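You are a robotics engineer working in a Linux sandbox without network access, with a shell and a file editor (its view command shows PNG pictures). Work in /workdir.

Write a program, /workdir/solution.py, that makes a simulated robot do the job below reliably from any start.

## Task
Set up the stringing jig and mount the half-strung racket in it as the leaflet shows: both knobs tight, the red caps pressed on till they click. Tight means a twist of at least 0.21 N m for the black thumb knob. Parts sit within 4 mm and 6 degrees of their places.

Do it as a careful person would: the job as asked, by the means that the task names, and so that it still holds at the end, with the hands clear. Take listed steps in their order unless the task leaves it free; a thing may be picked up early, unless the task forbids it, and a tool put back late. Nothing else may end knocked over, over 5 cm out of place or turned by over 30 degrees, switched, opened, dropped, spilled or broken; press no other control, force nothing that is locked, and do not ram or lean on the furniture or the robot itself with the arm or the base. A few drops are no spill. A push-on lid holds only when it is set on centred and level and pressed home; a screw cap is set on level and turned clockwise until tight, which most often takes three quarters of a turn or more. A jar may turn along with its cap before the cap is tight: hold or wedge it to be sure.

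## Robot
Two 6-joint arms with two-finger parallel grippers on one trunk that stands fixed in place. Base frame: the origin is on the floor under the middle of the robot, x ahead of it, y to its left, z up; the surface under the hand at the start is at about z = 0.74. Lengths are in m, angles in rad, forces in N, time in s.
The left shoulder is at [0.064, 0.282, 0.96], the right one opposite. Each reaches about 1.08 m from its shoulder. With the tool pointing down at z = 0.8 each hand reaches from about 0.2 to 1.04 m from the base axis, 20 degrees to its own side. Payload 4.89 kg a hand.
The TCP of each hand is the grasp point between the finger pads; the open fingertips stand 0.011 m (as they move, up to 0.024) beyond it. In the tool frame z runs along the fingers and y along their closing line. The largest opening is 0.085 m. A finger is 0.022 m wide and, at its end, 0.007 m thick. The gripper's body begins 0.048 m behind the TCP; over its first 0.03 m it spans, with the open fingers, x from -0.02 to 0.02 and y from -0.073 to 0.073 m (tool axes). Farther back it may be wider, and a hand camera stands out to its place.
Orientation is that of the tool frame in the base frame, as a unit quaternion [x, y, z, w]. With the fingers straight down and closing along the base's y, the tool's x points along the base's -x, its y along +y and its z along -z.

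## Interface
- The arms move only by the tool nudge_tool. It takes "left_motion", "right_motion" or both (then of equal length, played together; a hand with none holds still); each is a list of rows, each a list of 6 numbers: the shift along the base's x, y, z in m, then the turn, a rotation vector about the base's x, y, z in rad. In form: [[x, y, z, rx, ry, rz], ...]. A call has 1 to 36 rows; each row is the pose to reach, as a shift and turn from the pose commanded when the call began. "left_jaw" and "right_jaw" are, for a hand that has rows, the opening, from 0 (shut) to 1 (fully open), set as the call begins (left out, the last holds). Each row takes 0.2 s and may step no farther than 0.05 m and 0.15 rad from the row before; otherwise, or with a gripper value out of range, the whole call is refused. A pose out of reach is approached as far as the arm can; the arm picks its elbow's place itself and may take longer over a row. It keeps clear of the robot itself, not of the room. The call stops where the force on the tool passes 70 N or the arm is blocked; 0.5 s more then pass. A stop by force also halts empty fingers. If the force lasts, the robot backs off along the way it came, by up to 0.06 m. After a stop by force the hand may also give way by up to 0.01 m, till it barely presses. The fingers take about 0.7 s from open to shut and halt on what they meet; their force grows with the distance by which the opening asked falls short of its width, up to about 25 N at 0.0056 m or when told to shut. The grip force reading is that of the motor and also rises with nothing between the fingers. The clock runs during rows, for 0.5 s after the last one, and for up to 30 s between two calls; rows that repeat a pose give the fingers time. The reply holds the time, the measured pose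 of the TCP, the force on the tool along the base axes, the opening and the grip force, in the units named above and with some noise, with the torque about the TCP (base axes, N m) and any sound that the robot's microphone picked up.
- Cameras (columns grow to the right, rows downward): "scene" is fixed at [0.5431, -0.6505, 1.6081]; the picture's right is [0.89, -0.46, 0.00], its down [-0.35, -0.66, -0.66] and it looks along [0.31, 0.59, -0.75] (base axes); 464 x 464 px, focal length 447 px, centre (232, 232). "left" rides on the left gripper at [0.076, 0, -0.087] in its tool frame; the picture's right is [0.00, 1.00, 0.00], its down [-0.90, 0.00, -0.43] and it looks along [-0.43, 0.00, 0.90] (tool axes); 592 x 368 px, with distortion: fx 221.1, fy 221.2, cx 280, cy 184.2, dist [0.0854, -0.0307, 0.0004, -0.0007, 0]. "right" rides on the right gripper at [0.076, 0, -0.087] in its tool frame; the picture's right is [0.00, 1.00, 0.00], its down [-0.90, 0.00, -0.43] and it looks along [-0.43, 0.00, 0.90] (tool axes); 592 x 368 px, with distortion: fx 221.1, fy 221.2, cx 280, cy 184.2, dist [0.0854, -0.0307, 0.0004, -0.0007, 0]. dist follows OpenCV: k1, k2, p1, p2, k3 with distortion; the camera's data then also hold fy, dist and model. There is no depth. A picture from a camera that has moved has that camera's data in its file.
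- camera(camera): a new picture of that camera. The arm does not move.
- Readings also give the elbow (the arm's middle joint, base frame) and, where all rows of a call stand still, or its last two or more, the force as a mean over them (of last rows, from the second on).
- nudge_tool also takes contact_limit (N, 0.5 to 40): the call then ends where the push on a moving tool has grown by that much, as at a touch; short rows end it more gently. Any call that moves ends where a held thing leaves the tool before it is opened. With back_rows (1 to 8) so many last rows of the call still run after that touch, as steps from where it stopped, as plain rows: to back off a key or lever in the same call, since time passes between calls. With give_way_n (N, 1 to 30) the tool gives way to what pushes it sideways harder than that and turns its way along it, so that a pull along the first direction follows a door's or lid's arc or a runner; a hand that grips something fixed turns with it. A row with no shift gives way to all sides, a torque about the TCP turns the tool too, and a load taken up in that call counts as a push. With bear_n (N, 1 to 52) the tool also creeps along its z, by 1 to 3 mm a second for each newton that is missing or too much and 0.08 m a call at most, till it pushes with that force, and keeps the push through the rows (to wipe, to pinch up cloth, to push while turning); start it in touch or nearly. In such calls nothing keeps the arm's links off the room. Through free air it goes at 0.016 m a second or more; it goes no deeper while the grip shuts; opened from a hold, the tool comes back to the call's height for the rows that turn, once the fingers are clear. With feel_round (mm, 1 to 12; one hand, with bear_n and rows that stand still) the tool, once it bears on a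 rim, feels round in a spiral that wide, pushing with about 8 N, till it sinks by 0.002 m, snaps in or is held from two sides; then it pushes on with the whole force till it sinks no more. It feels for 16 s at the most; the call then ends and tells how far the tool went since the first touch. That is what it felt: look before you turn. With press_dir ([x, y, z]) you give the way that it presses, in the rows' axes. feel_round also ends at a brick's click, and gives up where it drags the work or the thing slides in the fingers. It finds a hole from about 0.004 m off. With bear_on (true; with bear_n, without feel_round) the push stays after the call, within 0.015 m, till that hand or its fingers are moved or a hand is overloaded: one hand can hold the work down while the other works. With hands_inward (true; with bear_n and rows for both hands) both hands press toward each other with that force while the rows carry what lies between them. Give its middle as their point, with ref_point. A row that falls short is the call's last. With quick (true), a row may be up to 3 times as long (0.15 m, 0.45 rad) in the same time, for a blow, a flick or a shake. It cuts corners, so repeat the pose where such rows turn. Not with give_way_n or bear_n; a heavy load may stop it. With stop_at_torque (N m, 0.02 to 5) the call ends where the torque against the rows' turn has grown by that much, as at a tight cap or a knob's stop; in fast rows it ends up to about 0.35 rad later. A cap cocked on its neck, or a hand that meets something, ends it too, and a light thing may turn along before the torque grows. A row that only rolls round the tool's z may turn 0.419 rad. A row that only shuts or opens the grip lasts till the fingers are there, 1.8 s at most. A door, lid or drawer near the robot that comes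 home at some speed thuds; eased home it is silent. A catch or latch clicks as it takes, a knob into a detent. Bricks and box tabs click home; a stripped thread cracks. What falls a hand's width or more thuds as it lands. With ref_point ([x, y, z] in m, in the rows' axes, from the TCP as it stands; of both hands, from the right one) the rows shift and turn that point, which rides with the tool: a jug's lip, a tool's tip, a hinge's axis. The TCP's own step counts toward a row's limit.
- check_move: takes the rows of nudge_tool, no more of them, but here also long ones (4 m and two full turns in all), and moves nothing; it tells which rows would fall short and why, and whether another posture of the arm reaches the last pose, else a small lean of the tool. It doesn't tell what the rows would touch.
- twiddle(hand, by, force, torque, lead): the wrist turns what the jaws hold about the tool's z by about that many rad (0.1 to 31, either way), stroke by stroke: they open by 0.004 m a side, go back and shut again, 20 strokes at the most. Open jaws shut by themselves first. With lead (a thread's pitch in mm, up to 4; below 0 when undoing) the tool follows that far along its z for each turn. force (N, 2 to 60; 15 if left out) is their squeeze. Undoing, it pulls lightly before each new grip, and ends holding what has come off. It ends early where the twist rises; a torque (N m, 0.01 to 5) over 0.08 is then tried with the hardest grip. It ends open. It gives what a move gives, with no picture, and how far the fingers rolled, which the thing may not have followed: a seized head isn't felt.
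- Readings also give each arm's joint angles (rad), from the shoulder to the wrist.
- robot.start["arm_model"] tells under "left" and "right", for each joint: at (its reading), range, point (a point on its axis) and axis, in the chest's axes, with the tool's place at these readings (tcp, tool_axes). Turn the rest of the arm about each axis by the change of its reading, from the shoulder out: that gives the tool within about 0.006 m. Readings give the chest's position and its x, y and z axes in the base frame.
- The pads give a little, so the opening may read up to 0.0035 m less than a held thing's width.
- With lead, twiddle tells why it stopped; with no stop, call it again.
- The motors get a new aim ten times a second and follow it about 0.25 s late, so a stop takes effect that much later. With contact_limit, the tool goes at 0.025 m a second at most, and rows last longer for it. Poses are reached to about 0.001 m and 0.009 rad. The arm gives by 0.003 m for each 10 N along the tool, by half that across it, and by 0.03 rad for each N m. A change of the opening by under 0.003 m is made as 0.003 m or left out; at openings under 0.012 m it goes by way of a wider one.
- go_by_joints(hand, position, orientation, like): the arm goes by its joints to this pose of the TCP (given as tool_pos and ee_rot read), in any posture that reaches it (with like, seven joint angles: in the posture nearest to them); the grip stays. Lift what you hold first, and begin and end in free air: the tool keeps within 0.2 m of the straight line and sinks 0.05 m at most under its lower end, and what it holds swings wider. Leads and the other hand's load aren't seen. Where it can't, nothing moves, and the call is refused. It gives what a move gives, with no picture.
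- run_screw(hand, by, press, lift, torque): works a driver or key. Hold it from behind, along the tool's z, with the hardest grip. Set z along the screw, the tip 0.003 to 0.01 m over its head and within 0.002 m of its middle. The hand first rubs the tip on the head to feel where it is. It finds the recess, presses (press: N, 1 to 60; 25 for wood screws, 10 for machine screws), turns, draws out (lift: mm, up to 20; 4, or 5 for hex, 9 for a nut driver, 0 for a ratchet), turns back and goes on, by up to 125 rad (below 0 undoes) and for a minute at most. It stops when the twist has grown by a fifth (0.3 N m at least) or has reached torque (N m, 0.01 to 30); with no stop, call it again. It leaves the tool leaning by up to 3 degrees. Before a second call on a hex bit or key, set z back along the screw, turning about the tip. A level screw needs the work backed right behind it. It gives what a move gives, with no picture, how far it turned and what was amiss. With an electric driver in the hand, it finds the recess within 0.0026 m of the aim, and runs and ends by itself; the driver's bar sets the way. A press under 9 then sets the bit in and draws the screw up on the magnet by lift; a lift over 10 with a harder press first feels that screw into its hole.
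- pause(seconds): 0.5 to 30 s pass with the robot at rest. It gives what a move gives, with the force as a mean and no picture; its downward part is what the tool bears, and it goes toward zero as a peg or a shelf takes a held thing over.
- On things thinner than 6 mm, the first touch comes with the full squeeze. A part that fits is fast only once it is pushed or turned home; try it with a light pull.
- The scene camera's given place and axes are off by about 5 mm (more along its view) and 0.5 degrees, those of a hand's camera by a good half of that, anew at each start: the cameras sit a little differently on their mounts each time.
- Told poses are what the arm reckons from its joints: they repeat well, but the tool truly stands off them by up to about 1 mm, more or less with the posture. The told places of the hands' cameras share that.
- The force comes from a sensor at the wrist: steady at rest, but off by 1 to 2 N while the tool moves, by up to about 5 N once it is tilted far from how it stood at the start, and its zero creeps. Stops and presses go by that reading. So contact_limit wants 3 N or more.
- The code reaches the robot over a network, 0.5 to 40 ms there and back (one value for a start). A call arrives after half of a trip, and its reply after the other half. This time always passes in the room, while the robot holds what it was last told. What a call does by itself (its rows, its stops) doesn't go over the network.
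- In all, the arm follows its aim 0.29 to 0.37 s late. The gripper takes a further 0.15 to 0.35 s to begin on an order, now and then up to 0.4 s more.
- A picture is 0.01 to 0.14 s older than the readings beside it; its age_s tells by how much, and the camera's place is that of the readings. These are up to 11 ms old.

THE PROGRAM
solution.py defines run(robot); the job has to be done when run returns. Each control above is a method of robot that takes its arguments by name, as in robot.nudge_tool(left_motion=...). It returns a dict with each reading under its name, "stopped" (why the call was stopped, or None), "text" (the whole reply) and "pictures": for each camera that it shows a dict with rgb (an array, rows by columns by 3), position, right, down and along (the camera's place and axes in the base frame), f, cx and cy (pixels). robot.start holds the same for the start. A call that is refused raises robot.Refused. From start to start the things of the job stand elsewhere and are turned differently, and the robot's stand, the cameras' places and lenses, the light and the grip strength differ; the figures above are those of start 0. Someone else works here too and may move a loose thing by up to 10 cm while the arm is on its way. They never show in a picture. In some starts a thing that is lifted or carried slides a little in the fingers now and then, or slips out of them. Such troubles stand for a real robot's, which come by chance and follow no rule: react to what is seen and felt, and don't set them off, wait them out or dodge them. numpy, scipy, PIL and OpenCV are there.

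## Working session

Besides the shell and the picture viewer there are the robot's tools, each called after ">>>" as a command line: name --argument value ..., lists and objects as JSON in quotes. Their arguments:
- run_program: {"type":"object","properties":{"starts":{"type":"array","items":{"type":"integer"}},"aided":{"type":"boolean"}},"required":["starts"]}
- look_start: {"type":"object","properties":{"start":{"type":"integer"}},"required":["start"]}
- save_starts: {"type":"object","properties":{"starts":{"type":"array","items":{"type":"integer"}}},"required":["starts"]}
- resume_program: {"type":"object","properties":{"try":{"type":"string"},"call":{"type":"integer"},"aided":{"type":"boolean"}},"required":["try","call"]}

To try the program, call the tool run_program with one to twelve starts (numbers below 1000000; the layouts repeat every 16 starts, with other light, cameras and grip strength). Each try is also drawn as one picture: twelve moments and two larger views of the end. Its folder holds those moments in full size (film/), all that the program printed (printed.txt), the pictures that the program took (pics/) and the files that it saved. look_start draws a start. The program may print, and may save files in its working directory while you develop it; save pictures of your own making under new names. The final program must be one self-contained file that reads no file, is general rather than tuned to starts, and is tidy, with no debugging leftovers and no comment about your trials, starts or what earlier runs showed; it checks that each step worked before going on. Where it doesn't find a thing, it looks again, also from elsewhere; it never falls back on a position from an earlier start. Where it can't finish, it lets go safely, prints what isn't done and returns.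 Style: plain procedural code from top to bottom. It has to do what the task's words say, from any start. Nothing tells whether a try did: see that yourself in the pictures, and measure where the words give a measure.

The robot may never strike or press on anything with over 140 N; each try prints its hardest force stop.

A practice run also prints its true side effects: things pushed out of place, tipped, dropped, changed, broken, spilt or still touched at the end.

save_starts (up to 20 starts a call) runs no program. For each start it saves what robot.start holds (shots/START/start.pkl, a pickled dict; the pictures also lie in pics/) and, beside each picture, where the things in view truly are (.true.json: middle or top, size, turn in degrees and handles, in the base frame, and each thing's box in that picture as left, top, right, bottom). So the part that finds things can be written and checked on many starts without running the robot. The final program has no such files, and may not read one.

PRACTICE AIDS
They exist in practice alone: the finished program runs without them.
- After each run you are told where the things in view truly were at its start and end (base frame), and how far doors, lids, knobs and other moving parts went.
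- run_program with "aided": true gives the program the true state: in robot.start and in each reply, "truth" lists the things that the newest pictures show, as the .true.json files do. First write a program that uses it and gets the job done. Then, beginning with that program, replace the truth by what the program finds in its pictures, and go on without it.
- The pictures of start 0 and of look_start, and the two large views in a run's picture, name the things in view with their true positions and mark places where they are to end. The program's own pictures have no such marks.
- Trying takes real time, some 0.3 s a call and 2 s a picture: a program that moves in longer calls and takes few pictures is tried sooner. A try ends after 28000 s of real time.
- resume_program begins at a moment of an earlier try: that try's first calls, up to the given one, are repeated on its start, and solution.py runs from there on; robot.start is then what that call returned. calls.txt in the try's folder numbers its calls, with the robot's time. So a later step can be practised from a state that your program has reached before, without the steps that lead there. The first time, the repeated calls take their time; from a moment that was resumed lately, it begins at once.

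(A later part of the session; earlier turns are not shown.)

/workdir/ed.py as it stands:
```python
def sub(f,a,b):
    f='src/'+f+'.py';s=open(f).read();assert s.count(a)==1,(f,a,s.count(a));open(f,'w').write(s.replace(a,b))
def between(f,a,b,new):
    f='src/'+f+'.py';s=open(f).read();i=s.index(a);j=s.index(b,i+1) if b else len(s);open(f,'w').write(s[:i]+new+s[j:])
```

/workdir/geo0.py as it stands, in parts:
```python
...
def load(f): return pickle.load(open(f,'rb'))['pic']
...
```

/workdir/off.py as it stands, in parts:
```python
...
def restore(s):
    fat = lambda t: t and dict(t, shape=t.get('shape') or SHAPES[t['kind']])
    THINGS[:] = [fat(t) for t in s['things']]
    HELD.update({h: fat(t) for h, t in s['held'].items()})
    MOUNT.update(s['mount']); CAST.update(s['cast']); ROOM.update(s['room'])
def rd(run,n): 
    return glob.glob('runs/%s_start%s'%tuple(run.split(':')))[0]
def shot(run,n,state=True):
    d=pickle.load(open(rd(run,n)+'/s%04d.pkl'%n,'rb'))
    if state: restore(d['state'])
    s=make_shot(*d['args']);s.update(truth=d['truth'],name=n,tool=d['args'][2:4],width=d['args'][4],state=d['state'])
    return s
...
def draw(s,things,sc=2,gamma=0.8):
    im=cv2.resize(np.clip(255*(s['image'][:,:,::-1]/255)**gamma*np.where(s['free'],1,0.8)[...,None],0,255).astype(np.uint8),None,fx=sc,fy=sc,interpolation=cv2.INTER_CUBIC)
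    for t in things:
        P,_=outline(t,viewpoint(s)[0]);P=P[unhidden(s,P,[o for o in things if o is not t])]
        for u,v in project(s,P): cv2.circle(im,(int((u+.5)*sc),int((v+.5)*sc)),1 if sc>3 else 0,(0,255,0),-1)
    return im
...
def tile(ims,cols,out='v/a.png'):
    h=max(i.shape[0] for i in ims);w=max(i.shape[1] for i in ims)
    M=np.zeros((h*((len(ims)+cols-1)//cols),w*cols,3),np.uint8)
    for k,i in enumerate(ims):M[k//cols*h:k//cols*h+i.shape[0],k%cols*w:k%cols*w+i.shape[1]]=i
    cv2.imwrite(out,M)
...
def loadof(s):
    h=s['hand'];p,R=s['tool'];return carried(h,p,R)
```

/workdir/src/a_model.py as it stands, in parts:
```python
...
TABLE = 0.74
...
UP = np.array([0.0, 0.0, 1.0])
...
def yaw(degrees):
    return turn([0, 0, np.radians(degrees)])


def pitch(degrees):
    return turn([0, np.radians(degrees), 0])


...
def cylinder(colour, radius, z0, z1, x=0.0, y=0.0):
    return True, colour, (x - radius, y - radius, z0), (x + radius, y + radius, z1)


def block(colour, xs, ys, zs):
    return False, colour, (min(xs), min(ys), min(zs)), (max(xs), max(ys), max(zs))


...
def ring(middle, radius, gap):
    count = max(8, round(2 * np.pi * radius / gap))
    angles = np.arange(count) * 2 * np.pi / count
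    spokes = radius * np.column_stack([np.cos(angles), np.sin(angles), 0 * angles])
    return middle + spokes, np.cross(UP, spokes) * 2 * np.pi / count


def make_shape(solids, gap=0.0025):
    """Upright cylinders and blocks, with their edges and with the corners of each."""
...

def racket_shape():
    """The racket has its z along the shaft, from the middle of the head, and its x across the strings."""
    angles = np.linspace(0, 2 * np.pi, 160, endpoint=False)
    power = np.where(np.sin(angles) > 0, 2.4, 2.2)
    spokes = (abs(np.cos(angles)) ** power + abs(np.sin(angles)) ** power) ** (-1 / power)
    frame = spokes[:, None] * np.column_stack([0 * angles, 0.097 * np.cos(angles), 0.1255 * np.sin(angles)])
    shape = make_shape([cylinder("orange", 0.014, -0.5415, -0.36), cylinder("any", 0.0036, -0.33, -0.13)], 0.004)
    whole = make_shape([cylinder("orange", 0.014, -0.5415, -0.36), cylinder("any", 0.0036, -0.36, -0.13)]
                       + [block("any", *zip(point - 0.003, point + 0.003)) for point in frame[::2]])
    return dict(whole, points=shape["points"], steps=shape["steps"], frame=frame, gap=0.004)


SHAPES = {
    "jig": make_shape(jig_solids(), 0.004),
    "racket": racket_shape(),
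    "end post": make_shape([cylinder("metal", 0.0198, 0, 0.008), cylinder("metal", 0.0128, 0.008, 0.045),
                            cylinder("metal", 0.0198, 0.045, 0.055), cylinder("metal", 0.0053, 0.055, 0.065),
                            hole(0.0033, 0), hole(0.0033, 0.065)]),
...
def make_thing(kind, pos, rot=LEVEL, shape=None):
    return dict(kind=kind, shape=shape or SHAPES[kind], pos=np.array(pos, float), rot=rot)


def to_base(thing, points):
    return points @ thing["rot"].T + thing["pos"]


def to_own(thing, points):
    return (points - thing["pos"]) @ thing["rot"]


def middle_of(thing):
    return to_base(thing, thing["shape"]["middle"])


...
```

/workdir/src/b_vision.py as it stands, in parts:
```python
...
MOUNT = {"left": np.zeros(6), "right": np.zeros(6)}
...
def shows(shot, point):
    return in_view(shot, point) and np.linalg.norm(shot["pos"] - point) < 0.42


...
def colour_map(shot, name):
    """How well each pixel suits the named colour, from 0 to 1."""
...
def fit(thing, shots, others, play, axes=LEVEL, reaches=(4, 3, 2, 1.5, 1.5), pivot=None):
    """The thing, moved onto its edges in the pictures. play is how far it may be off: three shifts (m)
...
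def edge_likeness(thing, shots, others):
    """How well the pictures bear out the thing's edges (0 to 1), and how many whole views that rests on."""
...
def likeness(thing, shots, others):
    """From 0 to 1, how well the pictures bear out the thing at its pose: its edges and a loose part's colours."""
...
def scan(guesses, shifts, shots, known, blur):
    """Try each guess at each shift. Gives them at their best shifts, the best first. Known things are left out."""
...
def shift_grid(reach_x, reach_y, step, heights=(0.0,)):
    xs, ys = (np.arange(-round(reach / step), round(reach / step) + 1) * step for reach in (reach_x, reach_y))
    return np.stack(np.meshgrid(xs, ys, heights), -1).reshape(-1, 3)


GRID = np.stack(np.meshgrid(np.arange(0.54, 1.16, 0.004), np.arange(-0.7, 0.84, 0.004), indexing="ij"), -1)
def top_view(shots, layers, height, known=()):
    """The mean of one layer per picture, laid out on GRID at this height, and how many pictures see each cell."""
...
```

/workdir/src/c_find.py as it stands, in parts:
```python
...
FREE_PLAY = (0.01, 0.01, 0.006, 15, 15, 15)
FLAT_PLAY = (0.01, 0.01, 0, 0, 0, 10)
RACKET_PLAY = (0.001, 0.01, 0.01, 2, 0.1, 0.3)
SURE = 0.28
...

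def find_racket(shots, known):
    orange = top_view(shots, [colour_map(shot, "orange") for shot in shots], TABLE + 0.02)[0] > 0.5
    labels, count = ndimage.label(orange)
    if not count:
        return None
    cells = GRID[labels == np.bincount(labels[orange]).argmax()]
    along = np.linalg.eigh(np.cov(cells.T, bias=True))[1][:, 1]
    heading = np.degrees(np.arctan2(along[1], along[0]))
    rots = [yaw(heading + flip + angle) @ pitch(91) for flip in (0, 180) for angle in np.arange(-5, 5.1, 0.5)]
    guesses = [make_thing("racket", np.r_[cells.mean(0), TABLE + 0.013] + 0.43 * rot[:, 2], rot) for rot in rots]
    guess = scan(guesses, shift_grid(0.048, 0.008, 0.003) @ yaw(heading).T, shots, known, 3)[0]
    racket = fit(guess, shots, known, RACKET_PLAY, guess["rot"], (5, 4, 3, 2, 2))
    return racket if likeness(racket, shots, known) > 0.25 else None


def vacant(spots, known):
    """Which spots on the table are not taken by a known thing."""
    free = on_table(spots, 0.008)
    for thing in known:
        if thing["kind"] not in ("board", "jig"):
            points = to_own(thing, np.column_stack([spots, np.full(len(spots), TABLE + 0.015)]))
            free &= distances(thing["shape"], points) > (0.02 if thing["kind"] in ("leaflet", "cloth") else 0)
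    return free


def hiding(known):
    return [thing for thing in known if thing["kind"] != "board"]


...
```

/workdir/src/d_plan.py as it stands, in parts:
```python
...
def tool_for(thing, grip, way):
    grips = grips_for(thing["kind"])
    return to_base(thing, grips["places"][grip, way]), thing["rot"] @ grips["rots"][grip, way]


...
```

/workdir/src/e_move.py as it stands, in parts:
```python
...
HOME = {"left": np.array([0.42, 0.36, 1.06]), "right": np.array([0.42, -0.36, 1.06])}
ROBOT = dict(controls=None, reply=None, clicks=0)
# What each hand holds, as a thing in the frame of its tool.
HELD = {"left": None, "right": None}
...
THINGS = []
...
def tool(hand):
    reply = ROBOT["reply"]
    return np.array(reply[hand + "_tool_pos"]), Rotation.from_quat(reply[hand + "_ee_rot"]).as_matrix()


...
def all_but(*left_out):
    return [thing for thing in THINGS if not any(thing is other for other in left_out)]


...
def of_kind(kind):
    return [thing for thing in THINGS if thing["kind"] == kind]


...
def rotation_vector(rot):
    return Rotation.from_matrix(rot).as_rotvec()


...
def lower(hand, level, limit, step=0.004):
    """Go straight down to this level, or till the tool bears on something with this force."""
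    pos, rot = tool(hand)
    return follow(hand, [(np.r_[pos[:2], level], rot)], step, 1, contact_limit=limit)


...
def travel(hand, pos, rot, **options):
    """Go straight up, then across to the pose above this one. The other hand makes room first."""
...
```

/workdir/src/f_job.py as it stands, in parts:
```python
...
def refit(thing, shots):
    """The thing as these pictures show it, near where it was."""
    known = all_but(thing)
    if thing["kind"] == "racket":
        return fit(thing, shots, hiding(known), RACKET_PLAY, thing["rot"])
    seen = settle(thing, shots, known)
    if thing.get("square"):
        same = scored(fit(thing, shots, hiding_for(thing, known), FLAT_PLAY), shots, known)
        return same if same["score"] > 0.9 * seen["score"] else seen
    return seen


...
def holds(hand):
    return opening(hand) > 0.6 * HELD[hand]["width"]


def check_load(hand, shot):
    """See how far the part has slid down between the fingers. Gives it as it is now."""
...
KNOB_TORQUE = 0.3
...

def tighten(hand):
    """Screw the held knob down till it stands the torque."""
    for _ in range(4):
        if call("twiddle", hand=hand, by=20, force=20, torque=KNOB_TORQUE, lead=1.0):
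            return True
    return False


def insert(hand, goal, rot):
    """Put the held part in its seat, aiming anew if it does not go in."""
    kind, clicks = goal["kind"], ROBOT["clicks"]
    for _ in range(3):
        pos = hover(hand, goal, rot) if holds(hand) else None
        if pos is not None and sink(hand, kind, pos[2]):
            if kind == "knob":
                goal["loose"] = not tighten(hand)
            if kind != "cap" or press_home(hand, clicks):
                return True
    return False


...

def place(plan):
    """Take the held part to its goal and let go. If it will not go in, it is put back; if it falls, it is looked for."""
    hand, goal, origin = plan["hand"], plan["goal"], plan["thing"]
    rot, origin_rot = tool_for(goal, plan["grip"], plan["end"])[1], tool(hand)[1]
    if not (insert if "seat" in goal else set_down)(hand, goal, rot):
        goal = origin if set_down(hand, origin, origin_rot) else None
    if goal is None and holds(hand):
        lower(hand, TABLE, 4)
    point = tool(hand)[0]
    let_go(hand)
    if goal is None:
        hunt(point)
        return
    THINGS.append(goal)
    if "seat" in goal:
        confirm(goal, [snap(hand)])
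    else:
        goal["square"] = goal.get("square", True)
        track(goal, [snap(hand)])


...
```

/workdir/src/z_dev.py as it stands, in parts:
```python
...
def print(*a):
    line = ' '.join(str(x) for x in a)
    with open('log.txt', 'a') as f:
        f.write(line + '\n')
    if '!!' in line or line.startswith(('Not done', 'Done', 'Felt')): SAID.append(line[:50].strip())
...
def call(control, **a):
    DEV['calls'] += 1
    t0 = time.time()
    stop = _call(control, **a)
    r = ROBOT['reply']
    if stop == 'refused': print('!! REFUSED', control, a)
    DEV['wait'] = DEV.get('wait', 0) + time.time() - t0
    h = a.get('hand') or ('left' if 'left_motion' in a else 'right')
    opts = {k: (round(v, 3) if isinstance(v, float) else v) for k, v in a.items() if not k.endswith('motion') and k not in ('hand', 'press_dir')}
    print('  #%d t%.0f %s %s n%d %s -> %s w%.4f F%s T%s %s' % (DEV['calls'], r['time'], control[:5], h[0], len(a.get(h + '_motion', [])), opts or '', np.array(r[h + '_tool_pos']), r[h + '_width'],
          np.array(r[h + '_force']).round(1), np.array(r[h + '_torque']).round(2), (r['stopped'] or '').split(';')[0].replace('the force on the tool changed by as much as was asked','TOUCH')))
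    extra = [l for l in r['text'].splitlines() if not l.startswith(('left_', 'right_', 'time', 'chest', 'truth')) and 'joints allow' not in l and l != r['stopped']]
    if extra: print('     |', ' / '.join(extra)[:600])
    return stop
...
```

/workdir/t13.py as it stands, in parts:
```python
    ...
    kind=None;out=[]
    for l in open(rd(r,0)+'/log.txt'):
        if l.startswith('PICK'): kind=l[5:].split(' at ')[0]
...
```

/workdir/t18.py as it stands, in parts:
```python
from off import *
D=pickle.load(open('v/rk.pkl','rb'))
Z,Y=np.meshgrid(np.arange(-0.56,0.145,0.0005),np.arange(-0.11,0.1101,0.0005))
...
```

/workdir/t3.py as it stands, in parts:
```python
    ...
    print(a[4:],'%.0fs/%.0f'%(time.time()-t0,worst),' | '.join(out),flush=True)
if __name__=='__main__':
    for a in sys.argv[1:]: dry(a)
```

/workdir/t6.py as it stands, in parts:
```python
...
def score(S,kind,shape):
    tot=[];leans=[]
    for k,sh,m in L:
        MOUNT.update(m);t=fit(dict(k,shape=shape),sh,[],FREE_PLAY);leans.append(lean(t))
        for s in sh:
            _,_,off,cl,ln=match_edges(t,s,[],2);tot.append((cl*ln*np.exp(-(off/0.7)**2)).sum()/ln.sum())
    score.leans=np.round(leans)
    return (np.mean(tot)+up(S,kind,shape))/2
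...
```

View /workdir/v/a.png

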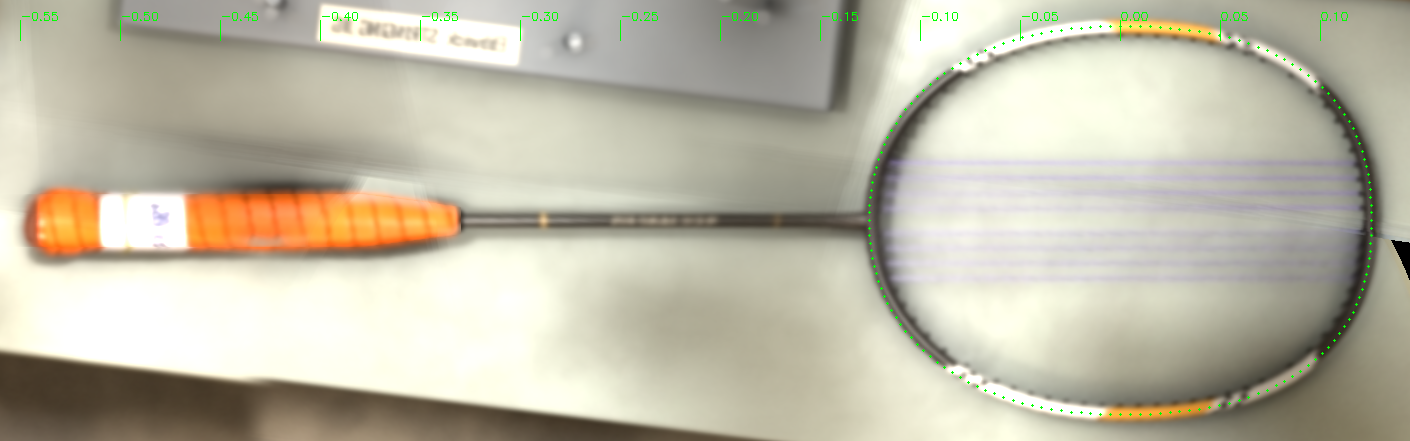

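```bash
cd /workdir && cat > t19.py <<'E'
from off import *
import copy
D=pickle.load(open('v/rk.pkl','rb'))
def model(p,frame_on=True,rings_on=True):
    angles = np.linspace(0, 2 * np.pi, 160, endpoint=False)
    top=np.sin(angles) > 0
    power = np.where(top, p['pt']*100, p['pb']*100)
    spokes = (abs(np.cos(angles)) ** power + abs(np.sin(angles)) ** power) ** (-1 / power)
    frame = spokes[:, None] * np.column_stack([0 * angles, p['b'] * np.cos(angles), np.where(top,p['at'],p['ab']) * np.sin(angles)])+UP*p['c']
    whole = make_shape([cylinder("orange", p['rh'], p['butt'], -0.375), cylinder("orange", p['rc'], -0.375, p['cone']), cylinder("any", p['rs'], p['cone'], -0.127)]
                       + [block("any", *zip(point - 0.002, point + 0.002)) for point in frame[::2]])
    lines=[ring(UP*z,r,0.002) for z,r in ((p['butt'],p['rh']),(p['w0'],p['rh']),(p['w1'],p['rh']),(p['cone'],p['rc']))]
    sh=dict(whole, points=np.vstack([l[0] for l in lines]), steps=np.vstack([l[1] for l in lines]), frame=frame, gap=0.004)
    if not frame_on: del sh['frame']
    return sh
P=dict(pt=.024,pb=.021,b=.0965,at=.1255,ab=.123,c=0.,rh=.0138,butt=-.5415,rc=.0068,cone=-.331,rs=.0036,w0=-.510,w1=-.467)
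data=[]
for r,d in D.items():
    shots=[shot(r,n,False) for n in d['n']];restore(d['cp'])
    rot=yaw(83)@pitch(90.95)
    rk=make_thing('racket',np.array(d['tr']['centre'])+0.2065*rot[:,2],rot)
    pts=to_base(rk,np.outer(np.linspace(-0.54,0.12,12),UP))
    shots=[s for s in shots if sum(shows(s,q) for q in pts)>1]
    data.append((r,shots,rk,[t for t in THINGS if t['kind'] in('jig',)],copy.deepcopy(MOUNT)))
if __name__=='__main__':
  sub_=data[int(sys.argv[1])::2]
  def ev(p):
    sh=model(p);tot=0
    for r,shots,rk,others,m in sub_:
        MOUNT.update(m)
        tot+=edge_likeness(dict(rk,shape=sh),shots,[])[0]
    return tot/len(sub_)
  best=ev(P);print(best,flush=True)
  for step in (0.001,0.0005):
    for it in range(3):
      moved=False
      for k in P:
        for sg in (1,-1):
            q=dict(P);q[k]+=sg*step;e=ev(q)
            if e>best+0.0001: P,best,moved=q,e,True;break
      print({k:round(v,4) for k,v in P.items()},round(best,4),flush=True)
      if not moved: break
E
(timeout 560 python t19.py 0 > v/o1.txt 2>&1 & timeout 560 python t19.py 1 > v/o2.txt 2>&1; wait); cat v/o1.txt v/o2.txt
```

```text
0.5532692954165209
{'pt': 0.023, 'pb': 0.021, 'b': 0.0965, 'at': 0.1245, 'ab': 0.124, 'c': 0.0, 'rh': 0.0138, 'butt': -0.5415, 'rc': 0.0068, 'cone': -0.332, 'rs': 0.0036, 'w0': -0.51, 'w1': -0.468} 0.5726
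{'pt': 0.023, 'pb': 0.021, 'b': 0.0965, 'at': 0.1245, 'ab': 0.124, 'c': 0.0, 'rh': 0.0138, 'butt': -0.5415, 'rc': 0.0068, 'cone': -0.332, 'rs': 0.0036, 'w0': -0.51, 'w1': -0.468} 0.5726
{'pt': 0.0235, 'pb': 0.021, 'b': 0.0965, 'at': 0.124, 'ab': 0.124, 'c': 0.0, 'rh': 0.0133, 'butt': -0.541, 'rc': 0.0063, 'cone': -0.3315, 'rs': 0.0031, 'w0': -0.5105, 'w1': -0.468} 0.5862
{'pt': 0.0235, 'pb': 0.021, 'b': 0.0965, 'at': 0.124, 'ab': 0.124, 'c': 0.0, 'rh': 0.0133, 'butt': -0.541, 'rc': 0.0068, 'cone': -0.3315, 'rs': 0.0031, 'w0': -0.5105, 'w1': -0.468} 0.5864
{'pt': 0.0235, 'pb': 0.021, 'b': 0.0965, 'at': 0.124, 'ab': 0.124, 'c': 0.0, 'rh': 0.0133, 'butt': -0.541, 'rc': 0.0068, 'cone': -0.3315, 'rs': 0.0031, 'w0': -0.5105, 'w1': -0.468} 0.5864
0.5329148139980742
{'pt': 0.023, 'pb': 0.022, 'b': 0.0965, 'at': 0.1245, 'ab': 0.123, 'c': 0.0, 'rh': 0.0128, 'butt': -0.5415, 'rc': 0.0068, 'cone': -0.332, 'rs': 0.0036, 'w0': -0.511, 'w1': -0.468} 0.5625
{'pt': 0.023, 'pb': 0.022, 'b': 0.0965, 'at': 0.1235, 'ab': 0.123, 'c': 0.0, 'rh': 0.0138, 'butt': -0.5415, 'rc': 0.0068, 'cone': -0.332, 'rs': 0.0036, 'w0': -0.511, 'w1': -0.468} 0.5659
{'pt': 0.024, 'pb': 0.022, 'b': 0.0965, 'at': 0.1225, 'ab': 0.123, 'c': 0.0, 'rh': 0.0138, 'butt': -0.5415, 'rc': 0.0068, 'cone': -0.332, 'rs': 0.0036, 'w0': -0.511, 'w1': -0.468} 0.5664
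{'pt': 0.024, 'pb': 0.0215, 'b': 0.0965, 'at': 0.123, 'ab': 0.1235, 'c': 0.0, 'rh': 0.0133, 'butt': -0.5415, 'rc': 0.0068, 'cone': -0.332, 'rs': 0.0031, 'w0': -0.511, 'w1': -0.4685} 0.5856
{'pt': 0.024, 'pb': 0.0215, 'b': 0.0965, 'at': 0.123, 'ab': 0.124, 'c': 0.0, 'rh': 0.0133, 'butt': -0.5415, 'rc': 0.0068, 'cone': -0.332, 'rs': 0.0031, 'w0': -0.511, 'w1': -0.4685} 0.5874
{'pt': 0.024, 'pb': 0.021, 'b': 0.0965, 'at': 0.123, 'ab': 0.1245, 'c': 0.0, 'rh': 0.0133, 'butt': -0.5415, 'rc': 0.0068, 'cone': -0.332, 'rs': 0.0031, 'w0': -0.511, 'w1': -0.4685} 0.5918
```

```bash
cd /workdir && cat > t20.py <<'E'
from t19 import *
P.update(pt=.0235,pb=.021,b=.0965,at=.1237,ab=.124,rh=.0133,butt=-.5413,rc=.0068,cone=-.3318,rs=.0032,w0=-.5108,w1=-.4682)
rows=[]
for r,shots,rk,others,m in data:
    MOUNT.update(m);out=[]
    for sh in (model(P),model(P,False)):
        res=[]
        for ax in (-0.004,0,0.004):
            g=dict(rk,shape=sh,pos=to_base(rk,np.array([0,0.001,ax])))
            t=fit(g,shots,others,(0.0002,0.01,0.01,2,0.02,0.02),g['rot'],(5,4,3,2,2))
            res.append((edge_likeness(t,shots,others)[0],to_own(rk,t['pos'])[2]*1000,to_own(rk,to_base(t,UP*-0.22))[1]*1000,np.degrees(rotation_vector(t['rot']@rk['rot'].T)[2])))
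        out.append(' '.join('%5.1f'%x[1] for x in res)+' | %.2f %5.1f %5.1f %5.2f'%max(res))
    print(r,'   '.join(out))
E
python t20.py
```

```text
012:32  -0.5  -0.4  -0.4 | 0.60  -0.4  -0.9  0.01    -1.0  -1.0  -1.0 | 0.50  -1.0   2.5  0.50
012:33   0.1   0.1   0.1 | 0.72   0.1  -0.9 -0.14    -0.2  -0.2  -0.2 | 0.70  -0.2  -1.0 -0.20
012:37   0.5   0.5   0.5 | 0.67   0.5   0.4 -0.16     0.5   0.5   0.5 | 0.66   0.5   0.6 -0.10
012:38  -0.2  -0.2  -0.2 | 0.64  -0.2   0.0 -0.20    -0.0   0.0   0.1 | 0.60  -0.0  -0.3 -0.33
012:39  -0.2  -0.2  -0.2 | 0.71  -0.2   0.0 -0.12    -0.3  -0.3  -0.3 | 0.67  -0.3  -0.3 -0.25
010:16  -0.6  -0.6  -0.6 | 0.65  -0.6   0.5  0.16    -0.5  -0.5  -0.5 | 0.61  -0.5   0.4  0.07
010:20   0.3   0.3   0.3 | 0.67   0.3   0.7 -0.10    -0.2  -0.2  -0.2 | 0.66  -0.2   0.7 -0.02
010:22  -1.2  -1.2  -1.2 | 0.67  -1.2   0.9  0.00     0.7   0.7   0.7 | 0.68   0.7   0.7 -0.08
010:23   1.1   1.1   1.1 | 0.65   1.1   0.2 -0.08     1.1   1.1   1.1 | 0.67   1.1   0.1 -0.14
010:24   1.0   1.0   1.0 | 0.70   1.0  -0.2 -0.18     0.5   0.6   0.6 | 0.70   0.5  -0.1 -0.17
010:25   0.4   0.4   0.4 | 0.77   0.4   0.6 -0.00     0.4   0.4   0.4 | 0.75   0.4   0.6 -0.02
010:26   0.5   0.5   0.5 | 0.71   0.5   1.2  0.02     0.3   0.3   0.3 | 0.68   0.3   1.1 -0.01
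010:27   1.1   1.1   1.1 | 0.56   1.1  -0.9  0.04    -0.9  -0.8  -0.9 | 0.52  -0.9  -1.1 -0.23
010:28  -0.4  -0.4  -0.4 | 0.72  -0.4  -0.3 -0.02    -0.2  -0.2  -0.2 | 0.70  -0.2  -0.6 -0.17
010:29   1.2   1.2   1.3 | 0.65   1.2  -0.4 -0.02     1.0   1.0   1.0 | 0.67   1.0  -0.6 -0.13
010:30  -0.7  -0.7  -0.7 | 0.65  -0.7   0.4 -0.09    -0.5  -0.4  -0.3 | 0.58  -0.3   0.3 -0.26
010:31  -0.7  -0.7  -0.7 | 0.66  -0.7   0.9 -0.06    -0.3  -0.3  -0.3 | 0.63  -0.3   1.1  0.06
```

```bash
cd /workdir && python - <<'E'
from ed import *
between('a_model','def racket_shape','SHAPES = {','''def racket_shape():
    """The racket has its z along the shaft, from the middle of the head, and its x across the strings."""
    angles = np.linspace(0, 2 * np.pi, 160, endpoint=False)
    power = np.where(np.sin(angles) > 0, 2.35, 2.1)
    spokes = (abs(np.cos(angles)) ** power + abs(np.sin(angles)) ** power) ** (-1 / power)
    frame = spokes[:, None] * np.column_stack([0 * angles, 0.0965 * np.cos(angles), 0.124 * np.sin(angles)])
    shape = make_shape([cylinder("orange", 0.0133, -0.5413, -0.375), cylinder("orange", 0.0068, -0.375, -0.3318),
                        cylinder("any", 0.0032, -0.3318, -0.127)]
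                       + [block("any", *zip(point - [0.004, 0.003, 0.003], point + [0.004, 0.003, 0.003]))
                          for point in frame[::2]])
    bands = [ring(UP * z, 0.0133, 0.002) for z in (-0.5413, -0.5108, -0.4682)] + [ring(UP * -0.3318, 0.0068, 0.002)]
    points, steps = (np.vstack(column) for column in zip(*bands))
    return dict(shape, points=points, steps=steps, frame=frame, gap=0.004)


''')
sub('c_find','RACKET_PLAY = (0.001, 0.01, 0.01, 2, 0.1, 0.3)','RACKET_PLAY = (0.0002, 0.01, 0.01, 2, 0.02, 0.02)')
between('c_find','def find_racket','def vacant','''def search_racket(shots, known, level, tips, rolls, play):
    """The best fitting racket whose orange handle lies at about this level, with its score."""
    orange = top_view(shots, [colour_map(shot, "orange") for shot in shots], level + 0.005)[0] > 0.5
    labels, count = ndimage.label(orange)
    if not count:
        return dict(score=0)
    cells = GRID[labels == np.bincount(labels[orange]).argmax()]
    along = np.linalg.eigh(np.cov(cells.T, bias=True))[1][:, 1]
    heading = np.degrees(np.arctan2(along[1], along[0]))
    rots = [yaw(heading + flip + angle) @ pitch(tip) for flip in (0, 180) for angle in np.arange(-5, 5.1, 0.7)
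            for tip in tips]
    guesses = [make_thing("racket", np.r_[cells.mean(0), level] + 0.42 * rot[:, 2], rot) for rot in rots]
    racket = scan(guesses, shift_grid(0.048, 0.008, 0.003) @ yaw(heading).T, shots, known, 3)[0]
    fits = [fit(dict(racket, rot=racket["rot"] @ yaw(roll)), shots, known, play, racket["rot"], (7, 5, 4, 3, 2, 2))
            for roll in rolls]
    return max((dict(racket, score=likeness(racket, shots, known)) for racket in fits), key=score_of)


def find_racket(shots, known):
    """The racket most likely lies flat on the table, but it may have fallen onto something."""
    best = search_racket(shots, known, TABLE + 0.0146, [90.95], [0], RACKET_PLAY)
    for lift in (0.016, 0.034, 0.052, 0.07):
        if best["score"] < 0.5:
            other = search_racket(shots, known, TABLE + lift, range(80, 100, 2), range(-30, 31, 6), FREE_PLAY)
            best = max(best, dict(other, score=0.9 * other["score"]), key=score_of)
    return best if best["score"] > 0.25 else None


''')
sub('e_move','ROBOT = dict(controls=None, reply=None, clicks=0)','ROBOT = dict(controls=None, reply=None, clicks=0, searches=0)')
sub('f_job','return same if same["score"] > 0.9 * seen["score"] else seen','return same if same["score"] > 0.75 * seen["score"] else seen')
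between('f_job','def tighten','def insert','''def tighten(hand):
    """Screw the held knob down till it stands the torque."""
    return any("torque asked for" in (call("twiddle", hand=hand, by=20, force=20, torque=KNOB_TORQUE, lead=1.0) or "")
               for _ in range(6))


''')
between('f_job','def place(plan)','    point = tool(hand)[0]','''def put_back(hand, pos, rot):
    """Take the held part back to where the tool took it up."""
    if not any(holds(hand) and travel(hand, pos, rot) for _ in range(2)):
        return False
    lower(hand, pos[2] - 0.002, 3)
    return holds(hand)


def place(plan):
    """Take the held part to its goal and let go. If it will not go in, it is put back; if it falls, it is looked for."""
    hand, goal, taken_at = plan["hand"], plan["goal"], tool(plan["hand"])
    if not (insert if "seat" in goal else set_down)(hand, goal, tool_for(goal, plan["grip"], plan["end"])[1]):
        goal = plan["thing"] if put_back(hand, *taken_at) else None
    if goal is None and holds(hand):
        lower(hand, TABLE, 4)
''')
E
sed -n '/^def set_down/,/^def is_seated/p;/^def place/,/^# ----/p' src/f_job.py
cat > t20.py <<'E'
from off import *
D=pickle.load(open('v/rk.pkl','rb'))
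for r,d in D.items():
    shots=[shot(r,n,False) for n in d['n']];restore(d['cp'])
    rot=yaw(83)@pitch(90.95)
    rk=make_thing('racket',np.array(d['tr']['centre'])+0.2065*rot[:,2],rot)
    t0=time.time();t=find_racket(shots,hiding([x for x in THINGS if x['kind'] in ('jig','leaflet','cloth')]))
    print(r,'%.2f'%t['score'],(to_own(rk,t['pos'])*1000).round(1),np.degrees(rotation_vector(t['rot']@rk['rot'].T)).round(2),'%.0fs'%(time.time()-t0))
print(SHAPES['racket']['middle'])
E
python t20.py
```

```text
def set_down(hand, goal, rot):
    for _ in range(2):
        pos = hover(hand, goal, rot) if holds(hand) else None
        if pos is not None:
            lower(hand, pos[2] - 0.006, 3, 0.002)
            return holds(hand)
    return False


def is_seated(thing, shots):
def place(plan):
    """Take the held part to its goal and let go. If it will not go in, it is put back; if it falls, it is looked for."""
    hand, goal, taken_at = plan["hand"], plan["goal"], tool(plan["hand"])
    if not (insert if "seat" in goal else set_down)(hand, goal, tool_for(goal, plan["grip"], plan["end"])[1]):
        goal = plan["thing"] if put_back(hand, *taken_at) else None
    if goal is None and holds(hand):
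        lower(hand, TABLE, 4)
    point = tool(hand)[0]
    let_go(hand)
    if goal is None:
        hunt(point)
        return
    THINGS.append(goal)
    if "seat" in goal:
        confirm(goal, [snap(hand)])
    else:
        goal["square"] = goal.get("square", True)
        track(goal, [snap(hand)])


# ---------------------------------------------------------------- the job
012:32 0.61 [ 0.  -1.  -0.5] [-0.02  0.    0.  ] 10s
012:33 0.72 [ 0.5 -1.4  0.2] [ 0.    0.   -0.13] 10s
012:37 0.65 [ 0.5 -0.1  0.6] [ 0.    0.   -0.16] 11s
012:38 0.62 [ 0.3 -0.8  0.1] [-0.01  0.   -0.21] 13s
012:39 0.68 [-0.  -0.5 -0.2] [-0.01  0.01 -0.13] 12s
010:16 0.63 [ 0.3  1.  -0.6] [-0.    0.    0.15] 12s
010:20 0.67 [0.5 0.2 0.3] [ 0.   -0.01 -0.13] 11s
010:22 0.65 [ 0.4  0.8 -1.4] [-0.02  0.   -0.01] 11s
010:23 0.64 [ 0.  -0.5  1.1] [ 0.   -0.   -0.14] 11s
010:24 0.69 [ 0.4 -0.8  1. ] [ 0.   -0.   -0.17] 12s
010:25 0.75 [0.2 0.6 0.3] [ 0.01  0.   -0.01] 12s
010:26 0.70 [0.2 1.2 0.5] [-0.01  0.01  0.02] 12s
010:27 0.56 [-0.2 -0.9  1. ] [0.01 0.   0.01] 12s
010:28 0.72 [ 0.3 -0.5 -0.4] [-0.01 -0.   -0.03] 13s
010:29 0.65 [-0.3 -0.5  1.2] [ 0.02 -0.   -0.04] 13s
010:30 0.64 [ 0.4 -0.1 -0.5] [-0.01 -0.   -0.12] 13s
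010:31 0.63 [ 0.4  0.5 -0.5] [-0.02 -0.   -0.1 ] 13s
[ 0.      0.     -0.2072]
```

```bash
cd /workdir && cat > t10.py <<'E'
from off import *
import re
D=pickle.load(open('v/rk.pkl','rb'))
ims=[]
for r in ['012:32','012:33','012:37','012:38','012:39']:
    L=open(rd(r,0)+'/log.txt').read(); seg=L[L.index('PICK racket'):L.index('STEP 10')]
    ns=[int(x) for x in re.findall(r'#(\d+) snap',seg)]
    rot=yaw(83)@pitch(90.95)
    rk=make_thing('racket',np.array(D[r]['tr']['centre'])+0.2065*rot[:,2],rot)
    S=[]
    t=rk
    for n in ns:
        s=shot(r,n)
        if HELD[s['hand']]:
            ld=loadof(s);b=check_load.__wrapped__ if 0 else None
            ROBOT['reply']={s['hand']+'_tool_pos':s['tool'][0],s['hand']+'_ee_rot':Rotation.from_matrix(s['tool'][1]).as_quat()}
            x=check_load(s['hand'],s)
            print(r,n,'load',(to_own(ld,x['pos'])*1000).round(1),np.degrees(rotation_vector(x['rot']@ld['rot'].T)).round(2),'%.2f'%x['score'])
            if r=='012:33': ims.append(draw(s,[x],1))
            continue
        cur=of_kind('racket')[0]
        if 'seat' in cur:
            print(r,n,'seated',edge_likeness(cur,[s],hiding(all_but(cur))));continue
        S.append(s)
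        t=fit(t,S,hiding(all_but(cur)),RACKET_PLAY,t['rot'])
        if r=='012:33': ims.append(draw(s,[t],1))
        print(r,n,(to_own(rk,t['pos'])*1000).round(1),(to_own(rk,to_base(t,UP*-.22))[1]*1000).round(1),np.degrees(rotation_vector(t['rot']@rk['rot'].T)).round(2),edge_likeness(t,[s],hiding(all_but(cur))))
tile(ims,2)
E
python t10.py
```

```text
012:32 279 [-0.1  1.2  0.4] -0.2 [0.   0.01 0.36] (np.float64(0.8038724514642953), 0.8211382113821138)
012:32 281 [-0.2  1.2  0.3] -0.2 [0.   0.   0.35] (np.float64(0.8227101500275693), 0.23089430894308943)
012:32 283 [-0.2  1.2  0.3] -0.0 [0.   0.   0.33] (np.float64(0.820023037461084), 0.1895424836601307)
012:32 289 load [ 0.5  2.7 -0. ] [-0.01  0.    0.61] 0.89
012:32 291 load [-2.9  0.2  0. ] [-0.14 -0.    0.01] 0.81
012:32 297 seated (np.float64(0.33533574759264473), 0.21951219512195122)
012:32 300 seated (np.float64(0.5667883359898019), 0.4585365853658537)
012:32 302 seated (np.float64(0.6939166116794419), 0.4542483660130719)
012:32 304 seated (np.float64(0.36361540887838695), 0.42320261437908496)
012:32 306 seated (np.float64(0.4597484867474094), 0.48856209150326796)
012:33 210 [-0.2  0.4  0.8] -0.7 [0.01 0.   0.28] (np.float64(0.8095519093885551), 0.816260162601626)
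012:33 212 [-0.3  0.3  0.6] -0.7 [0.02 0.   0.27] (np.float64(0.8296390319815816), 0.23414634146341465)
012:33 214 [-0.6  0.4  0.3] -0.5 [ 0.02 -0.    0.24] (np.float64(0.8892604726014307), 0.19117647058823528)
012:33 220 load [-0.6  1.2 -0. ] [-0.06  0.    0.25] 0.84
012:33 222 load [-1.3 -0.6 -0. ] [-0.07  0.   -0.22] 0.72
012:33 228 seated (np.float64(0.36364931222198976), 0.1983739837398374)
012:33 231 seated (np.float64(0.4391055195575678), 0.4444444444444444)
012:33 233 seated (np.float64(0.5180326934679965), 0.4526143790849673)
012:33 235 seated (np.float64(0.33230091102504566), 0.4097560975609756)
012:33 237 seated (np.float64(0.47306131227080306), 0.46895424836601307)
012:37 211 [-0.   1.1  0.5] 0.7 [0.   0.   0.09] (np.float64(0.8074762545731957), 0.7973856209150327)
012:37 213 [-0.   1.   0.5] 0.6 [ 0.01 -0.    0.1 ] (np.float64(0.9161972912465342), 0.2959349593495935)
012:37 215 [-0.   1.   0.4] 0.7 [ 0.01 -0.    0.1 ] (np.float64(0.9137575386175696), 0.17647058823529413)
012:37 221 load [-1.7 -0.5 -0. ] [-0.1   0.   -0.14] 0.81
012:37 223 load [-2.8 -0.   0. ] [-0.14  0.   -0.01] 0.75
012:37 229 seated (np.float64(0.7873267708283869), 0.17398373983739837)
012:37 232 seated (np.float64(0.5681933827390637), 0.4738562091503268)
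012:37 234 seated (np.float64(0.5023131546642924), 0.4444444444444444)
012:37 236 seated (np.float64(0.5654138418208761), 0.434640522875817)
012:37 238 seated (np.float64(0.6705437866802966), 0.48366013071895425)
012:38 210 [-0.1  1.4  0.5] 0.2 [0.   0.01 0.29] (np.float64(0.781702814471579), 0.8130081300813008)
012:38 212 [-0.1  1.3  0.4] 0.2 [0.   0.01 0.28] (np.float64(0.7994453437150028), 0.23089430894308943)
012:38 214 [-0.2  1.5  0.4] 0.3 [0.   0.01 0.29] (np.float64(0.6215604521577975), 0.18627450980392157)
012:38 220 load [ 1.4 -1.6 -0. ] [-0.01  0.   -0.54] 0.64
012:38 222 load [-1.6 -0.7  0. ] [-0.21 -0.   -0.23] 0.69
012:38 228 seated (np.float64(0.6755055886265722), 0.21951219512195122)
012:38 231 seated (np.float64(0.426117949216704), 0.4542483660130719)
012:38 233 seated (np.float64(0.5600767047190625), 0.4803921568627451)
012:38 235 seated (np.float64(0.29886866273560714), 0.40390879478827363)
012:38 237 seated (np.float64(0.476092506235612), 0.45588235294117646)
012:39 213 [-0.   1.2  0.1] 0.8 [0.   0.   0.09] (np.float64(0.7933954771420346), 0.824390243902439)
012:39 215 [-0.   1.1  0.1] 0.7 [0.   0.   0.09] (np.float64(0.8058124359119655), 0.23089430894308943)
012:39 217 [-0.   1.   0.2] 0.8 [0.   0.   0.07] (np.float64(0.8691473069570748), 0.18699186991869918)
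012:39 223 load [-1.2 -0.9 -0. ] [-0.09  0.   -0.31] 0.54
012:39 225 load [-0.9 -0.3  0. ] [-0.01  0.   -0.12] 0.55
012:39 231 seated (np.float64(0.7753381534372855), 0.21951219512195122)
012:39 234 seated (np.float64(0.5767804737990224), 0.4624183006535948)
012:39 236 seated (np.float64(0.6429952112040651), 0.44607843137254904)
012:39 238 seated (np.float64(0.6860721538966564), 0.43137254901960786)
012:39 240 seated (np.float64(0.5697457453835381), 0.4861788617886179)
```

View /workdir/v/a.png

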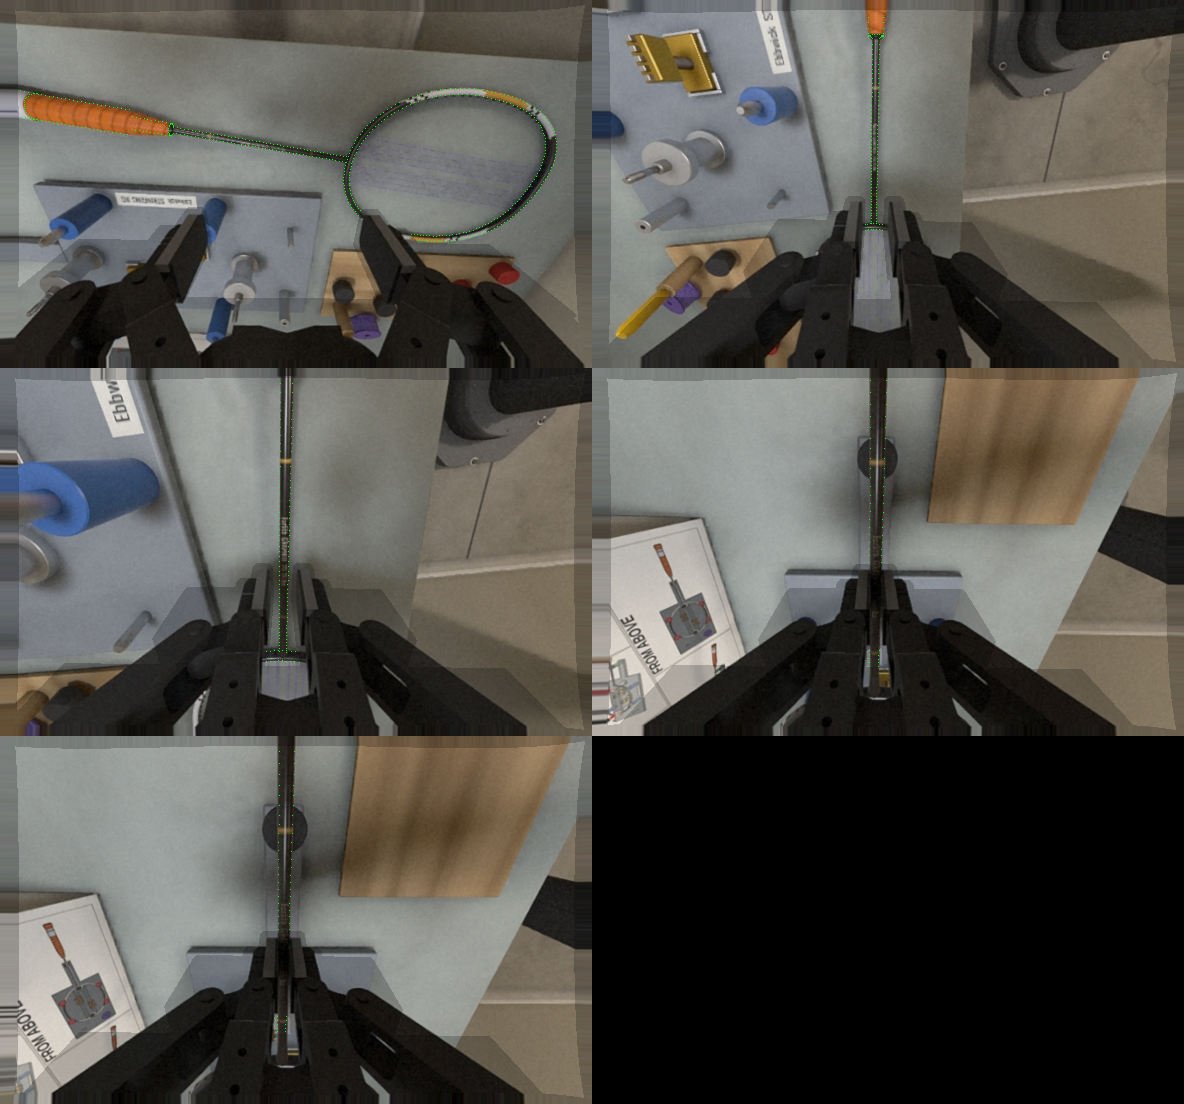

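```bash
cd /workdir && python - <<'E'
from ed import *
sub('a_model','cylinder("any", 0.0032, -0.3318, -0.127)','cylinder("any", 0.0035, -0.3318, -0.127)')
E
cat > t10.py <<'E'
from off import *
import re
ims=[]
for r in ['012:32','012:33','012:37','012:38','012:39']:
    L=open(rd(r,0)+'/log.txt').read(); seg=L[L.index('PICK racket'):L.index('STEP 10')]
    ns=[int(x) for x in re.findall(r'#(\d+) snap',seg)][-4:]
    S=[shot(r,n) for n in ns]
    cur=of_kind('racket')[0]; known=hiding(all_but(cur)); jig=of_kind('jig')[0]
    tr=[x for s in S for x in s['truth'] if x['name'].startswith('half')][0]
    j2=fit(jig,S,hiding(all_but(jig)),(0.002,0.002,0,0,0,0.3))
    for g in (cur,dict(cur,pos=cur['pos']+[0,0,0.006],rot=cur['rot']@yaw(3))):
        t=fit(g,S,known,(0.01,0.01,0.01,3,3,3),g['rot'],(8,6,4,3,2,2),g['pos'])
        F=cur['shape']['frame']
        d=to_base(t,F)-to_base(cur,F)
        print(r,tr['centre'],tr['yaw'],'mid',middle_of(t),'head d',((t['pos']-cur['pos'])*1000).round(1),'jig d',((j2['pos']-jig['pos'])*1000).round(1),'max',(abs(d).max(0)*1000).round(1),'%.2f %.2f'%edge_likeness(t,S,known))
    if r=='012:38': ims=[draw(s,[t],1) for s in S]
tile(ims,2)
E
python t10.py
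```

```text
012:32 [0.859, -0.173, 0.816] 0.0 mid [ 0.8587 -0.1726  0.817 ] head d [ 0.7 -0.   1.1] jig d [ 0.3  1.2 -0. ] max [0.7 0.1 1.8] 0.70 1.82
012:32 [0.859, -0.173, 0.816] 0.0 mid [ 0.8587 -0.1726  0.817 ] head d [ 0.7 -0.   1.1] jig d [ 0.3  1.2 -0. ] max [0.7 0.1 1.8] 0.70 1.82
012:33 [0.859, -0.171, 0.816] 0.0 mid [ 0.8593 -0.1718  0.8172] head d [0.7 1.  1.1] jig d [ 0.5  0.8 -0. ] max [0.9 1.1 1.9] 0.74 1.76
012:33 [0.859, -0.171, 0.816] 0.0 mid [ 0.8593 -0.1718  0.8172] head d [0.7 1.  1.1] jig d [ 0.5  0.8 -0. ] max [0.9 1.1 1.9] 0.74 1.76
012:37 [0.858, -0.122, 0.816] 0.0 mid [ 0.857  -0.1221  0.8162] head d [-2.1  0.4  0.7] jig d [-1.4  1.4 -0. ] max [3.  1.1 1.1] 0.76 1.82
012:37 [0.858, -0.122, 0.816] 0.0 mid [ 0.857  -0.1221  0.8162] head d [-2.1  0.4  0.7] jig d [-1.4  1.4 -0. ] max [3.  1.1 1.1] 0.77 1.82
012:38 [0.859, -0.174, 0.816] 0.0 mid [ 0.8582 -0.1744  0.8182] head d [-0.  -1.8  1.6] jig d [ 0.2  0.6 -0. ] max [0.4 2.1 3.2] 0.70 1.78
012:38 [0.859, -0.174, 0.816] 0.0 mid [ 0.8581 -0.1744  0.8183] head d [-0.3 -1.9  2.5] jig d [ 0.2  0.6 -0. ] max [0.7 2.3 3.3] 0.69 1.78
012:39 [0.858, -0.172, 0.816] 0.0 mid [ 0.8572 -0.172   0.8169] head d [-0.1  0.4  1.1] jig d [-0.6  0.5 -0. ] max [0.4 0.6 1.8] 0.73 1.81
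012:39 [0.858, -0.172, 0.816] 0.0 mid [ 0.8572 -0.172   0.8169] head d [-0.1  0.4  1.1] jig d [-0.6  0.5 -0. ] max [0.4 0.6 1.8] 0.73 1.81
```

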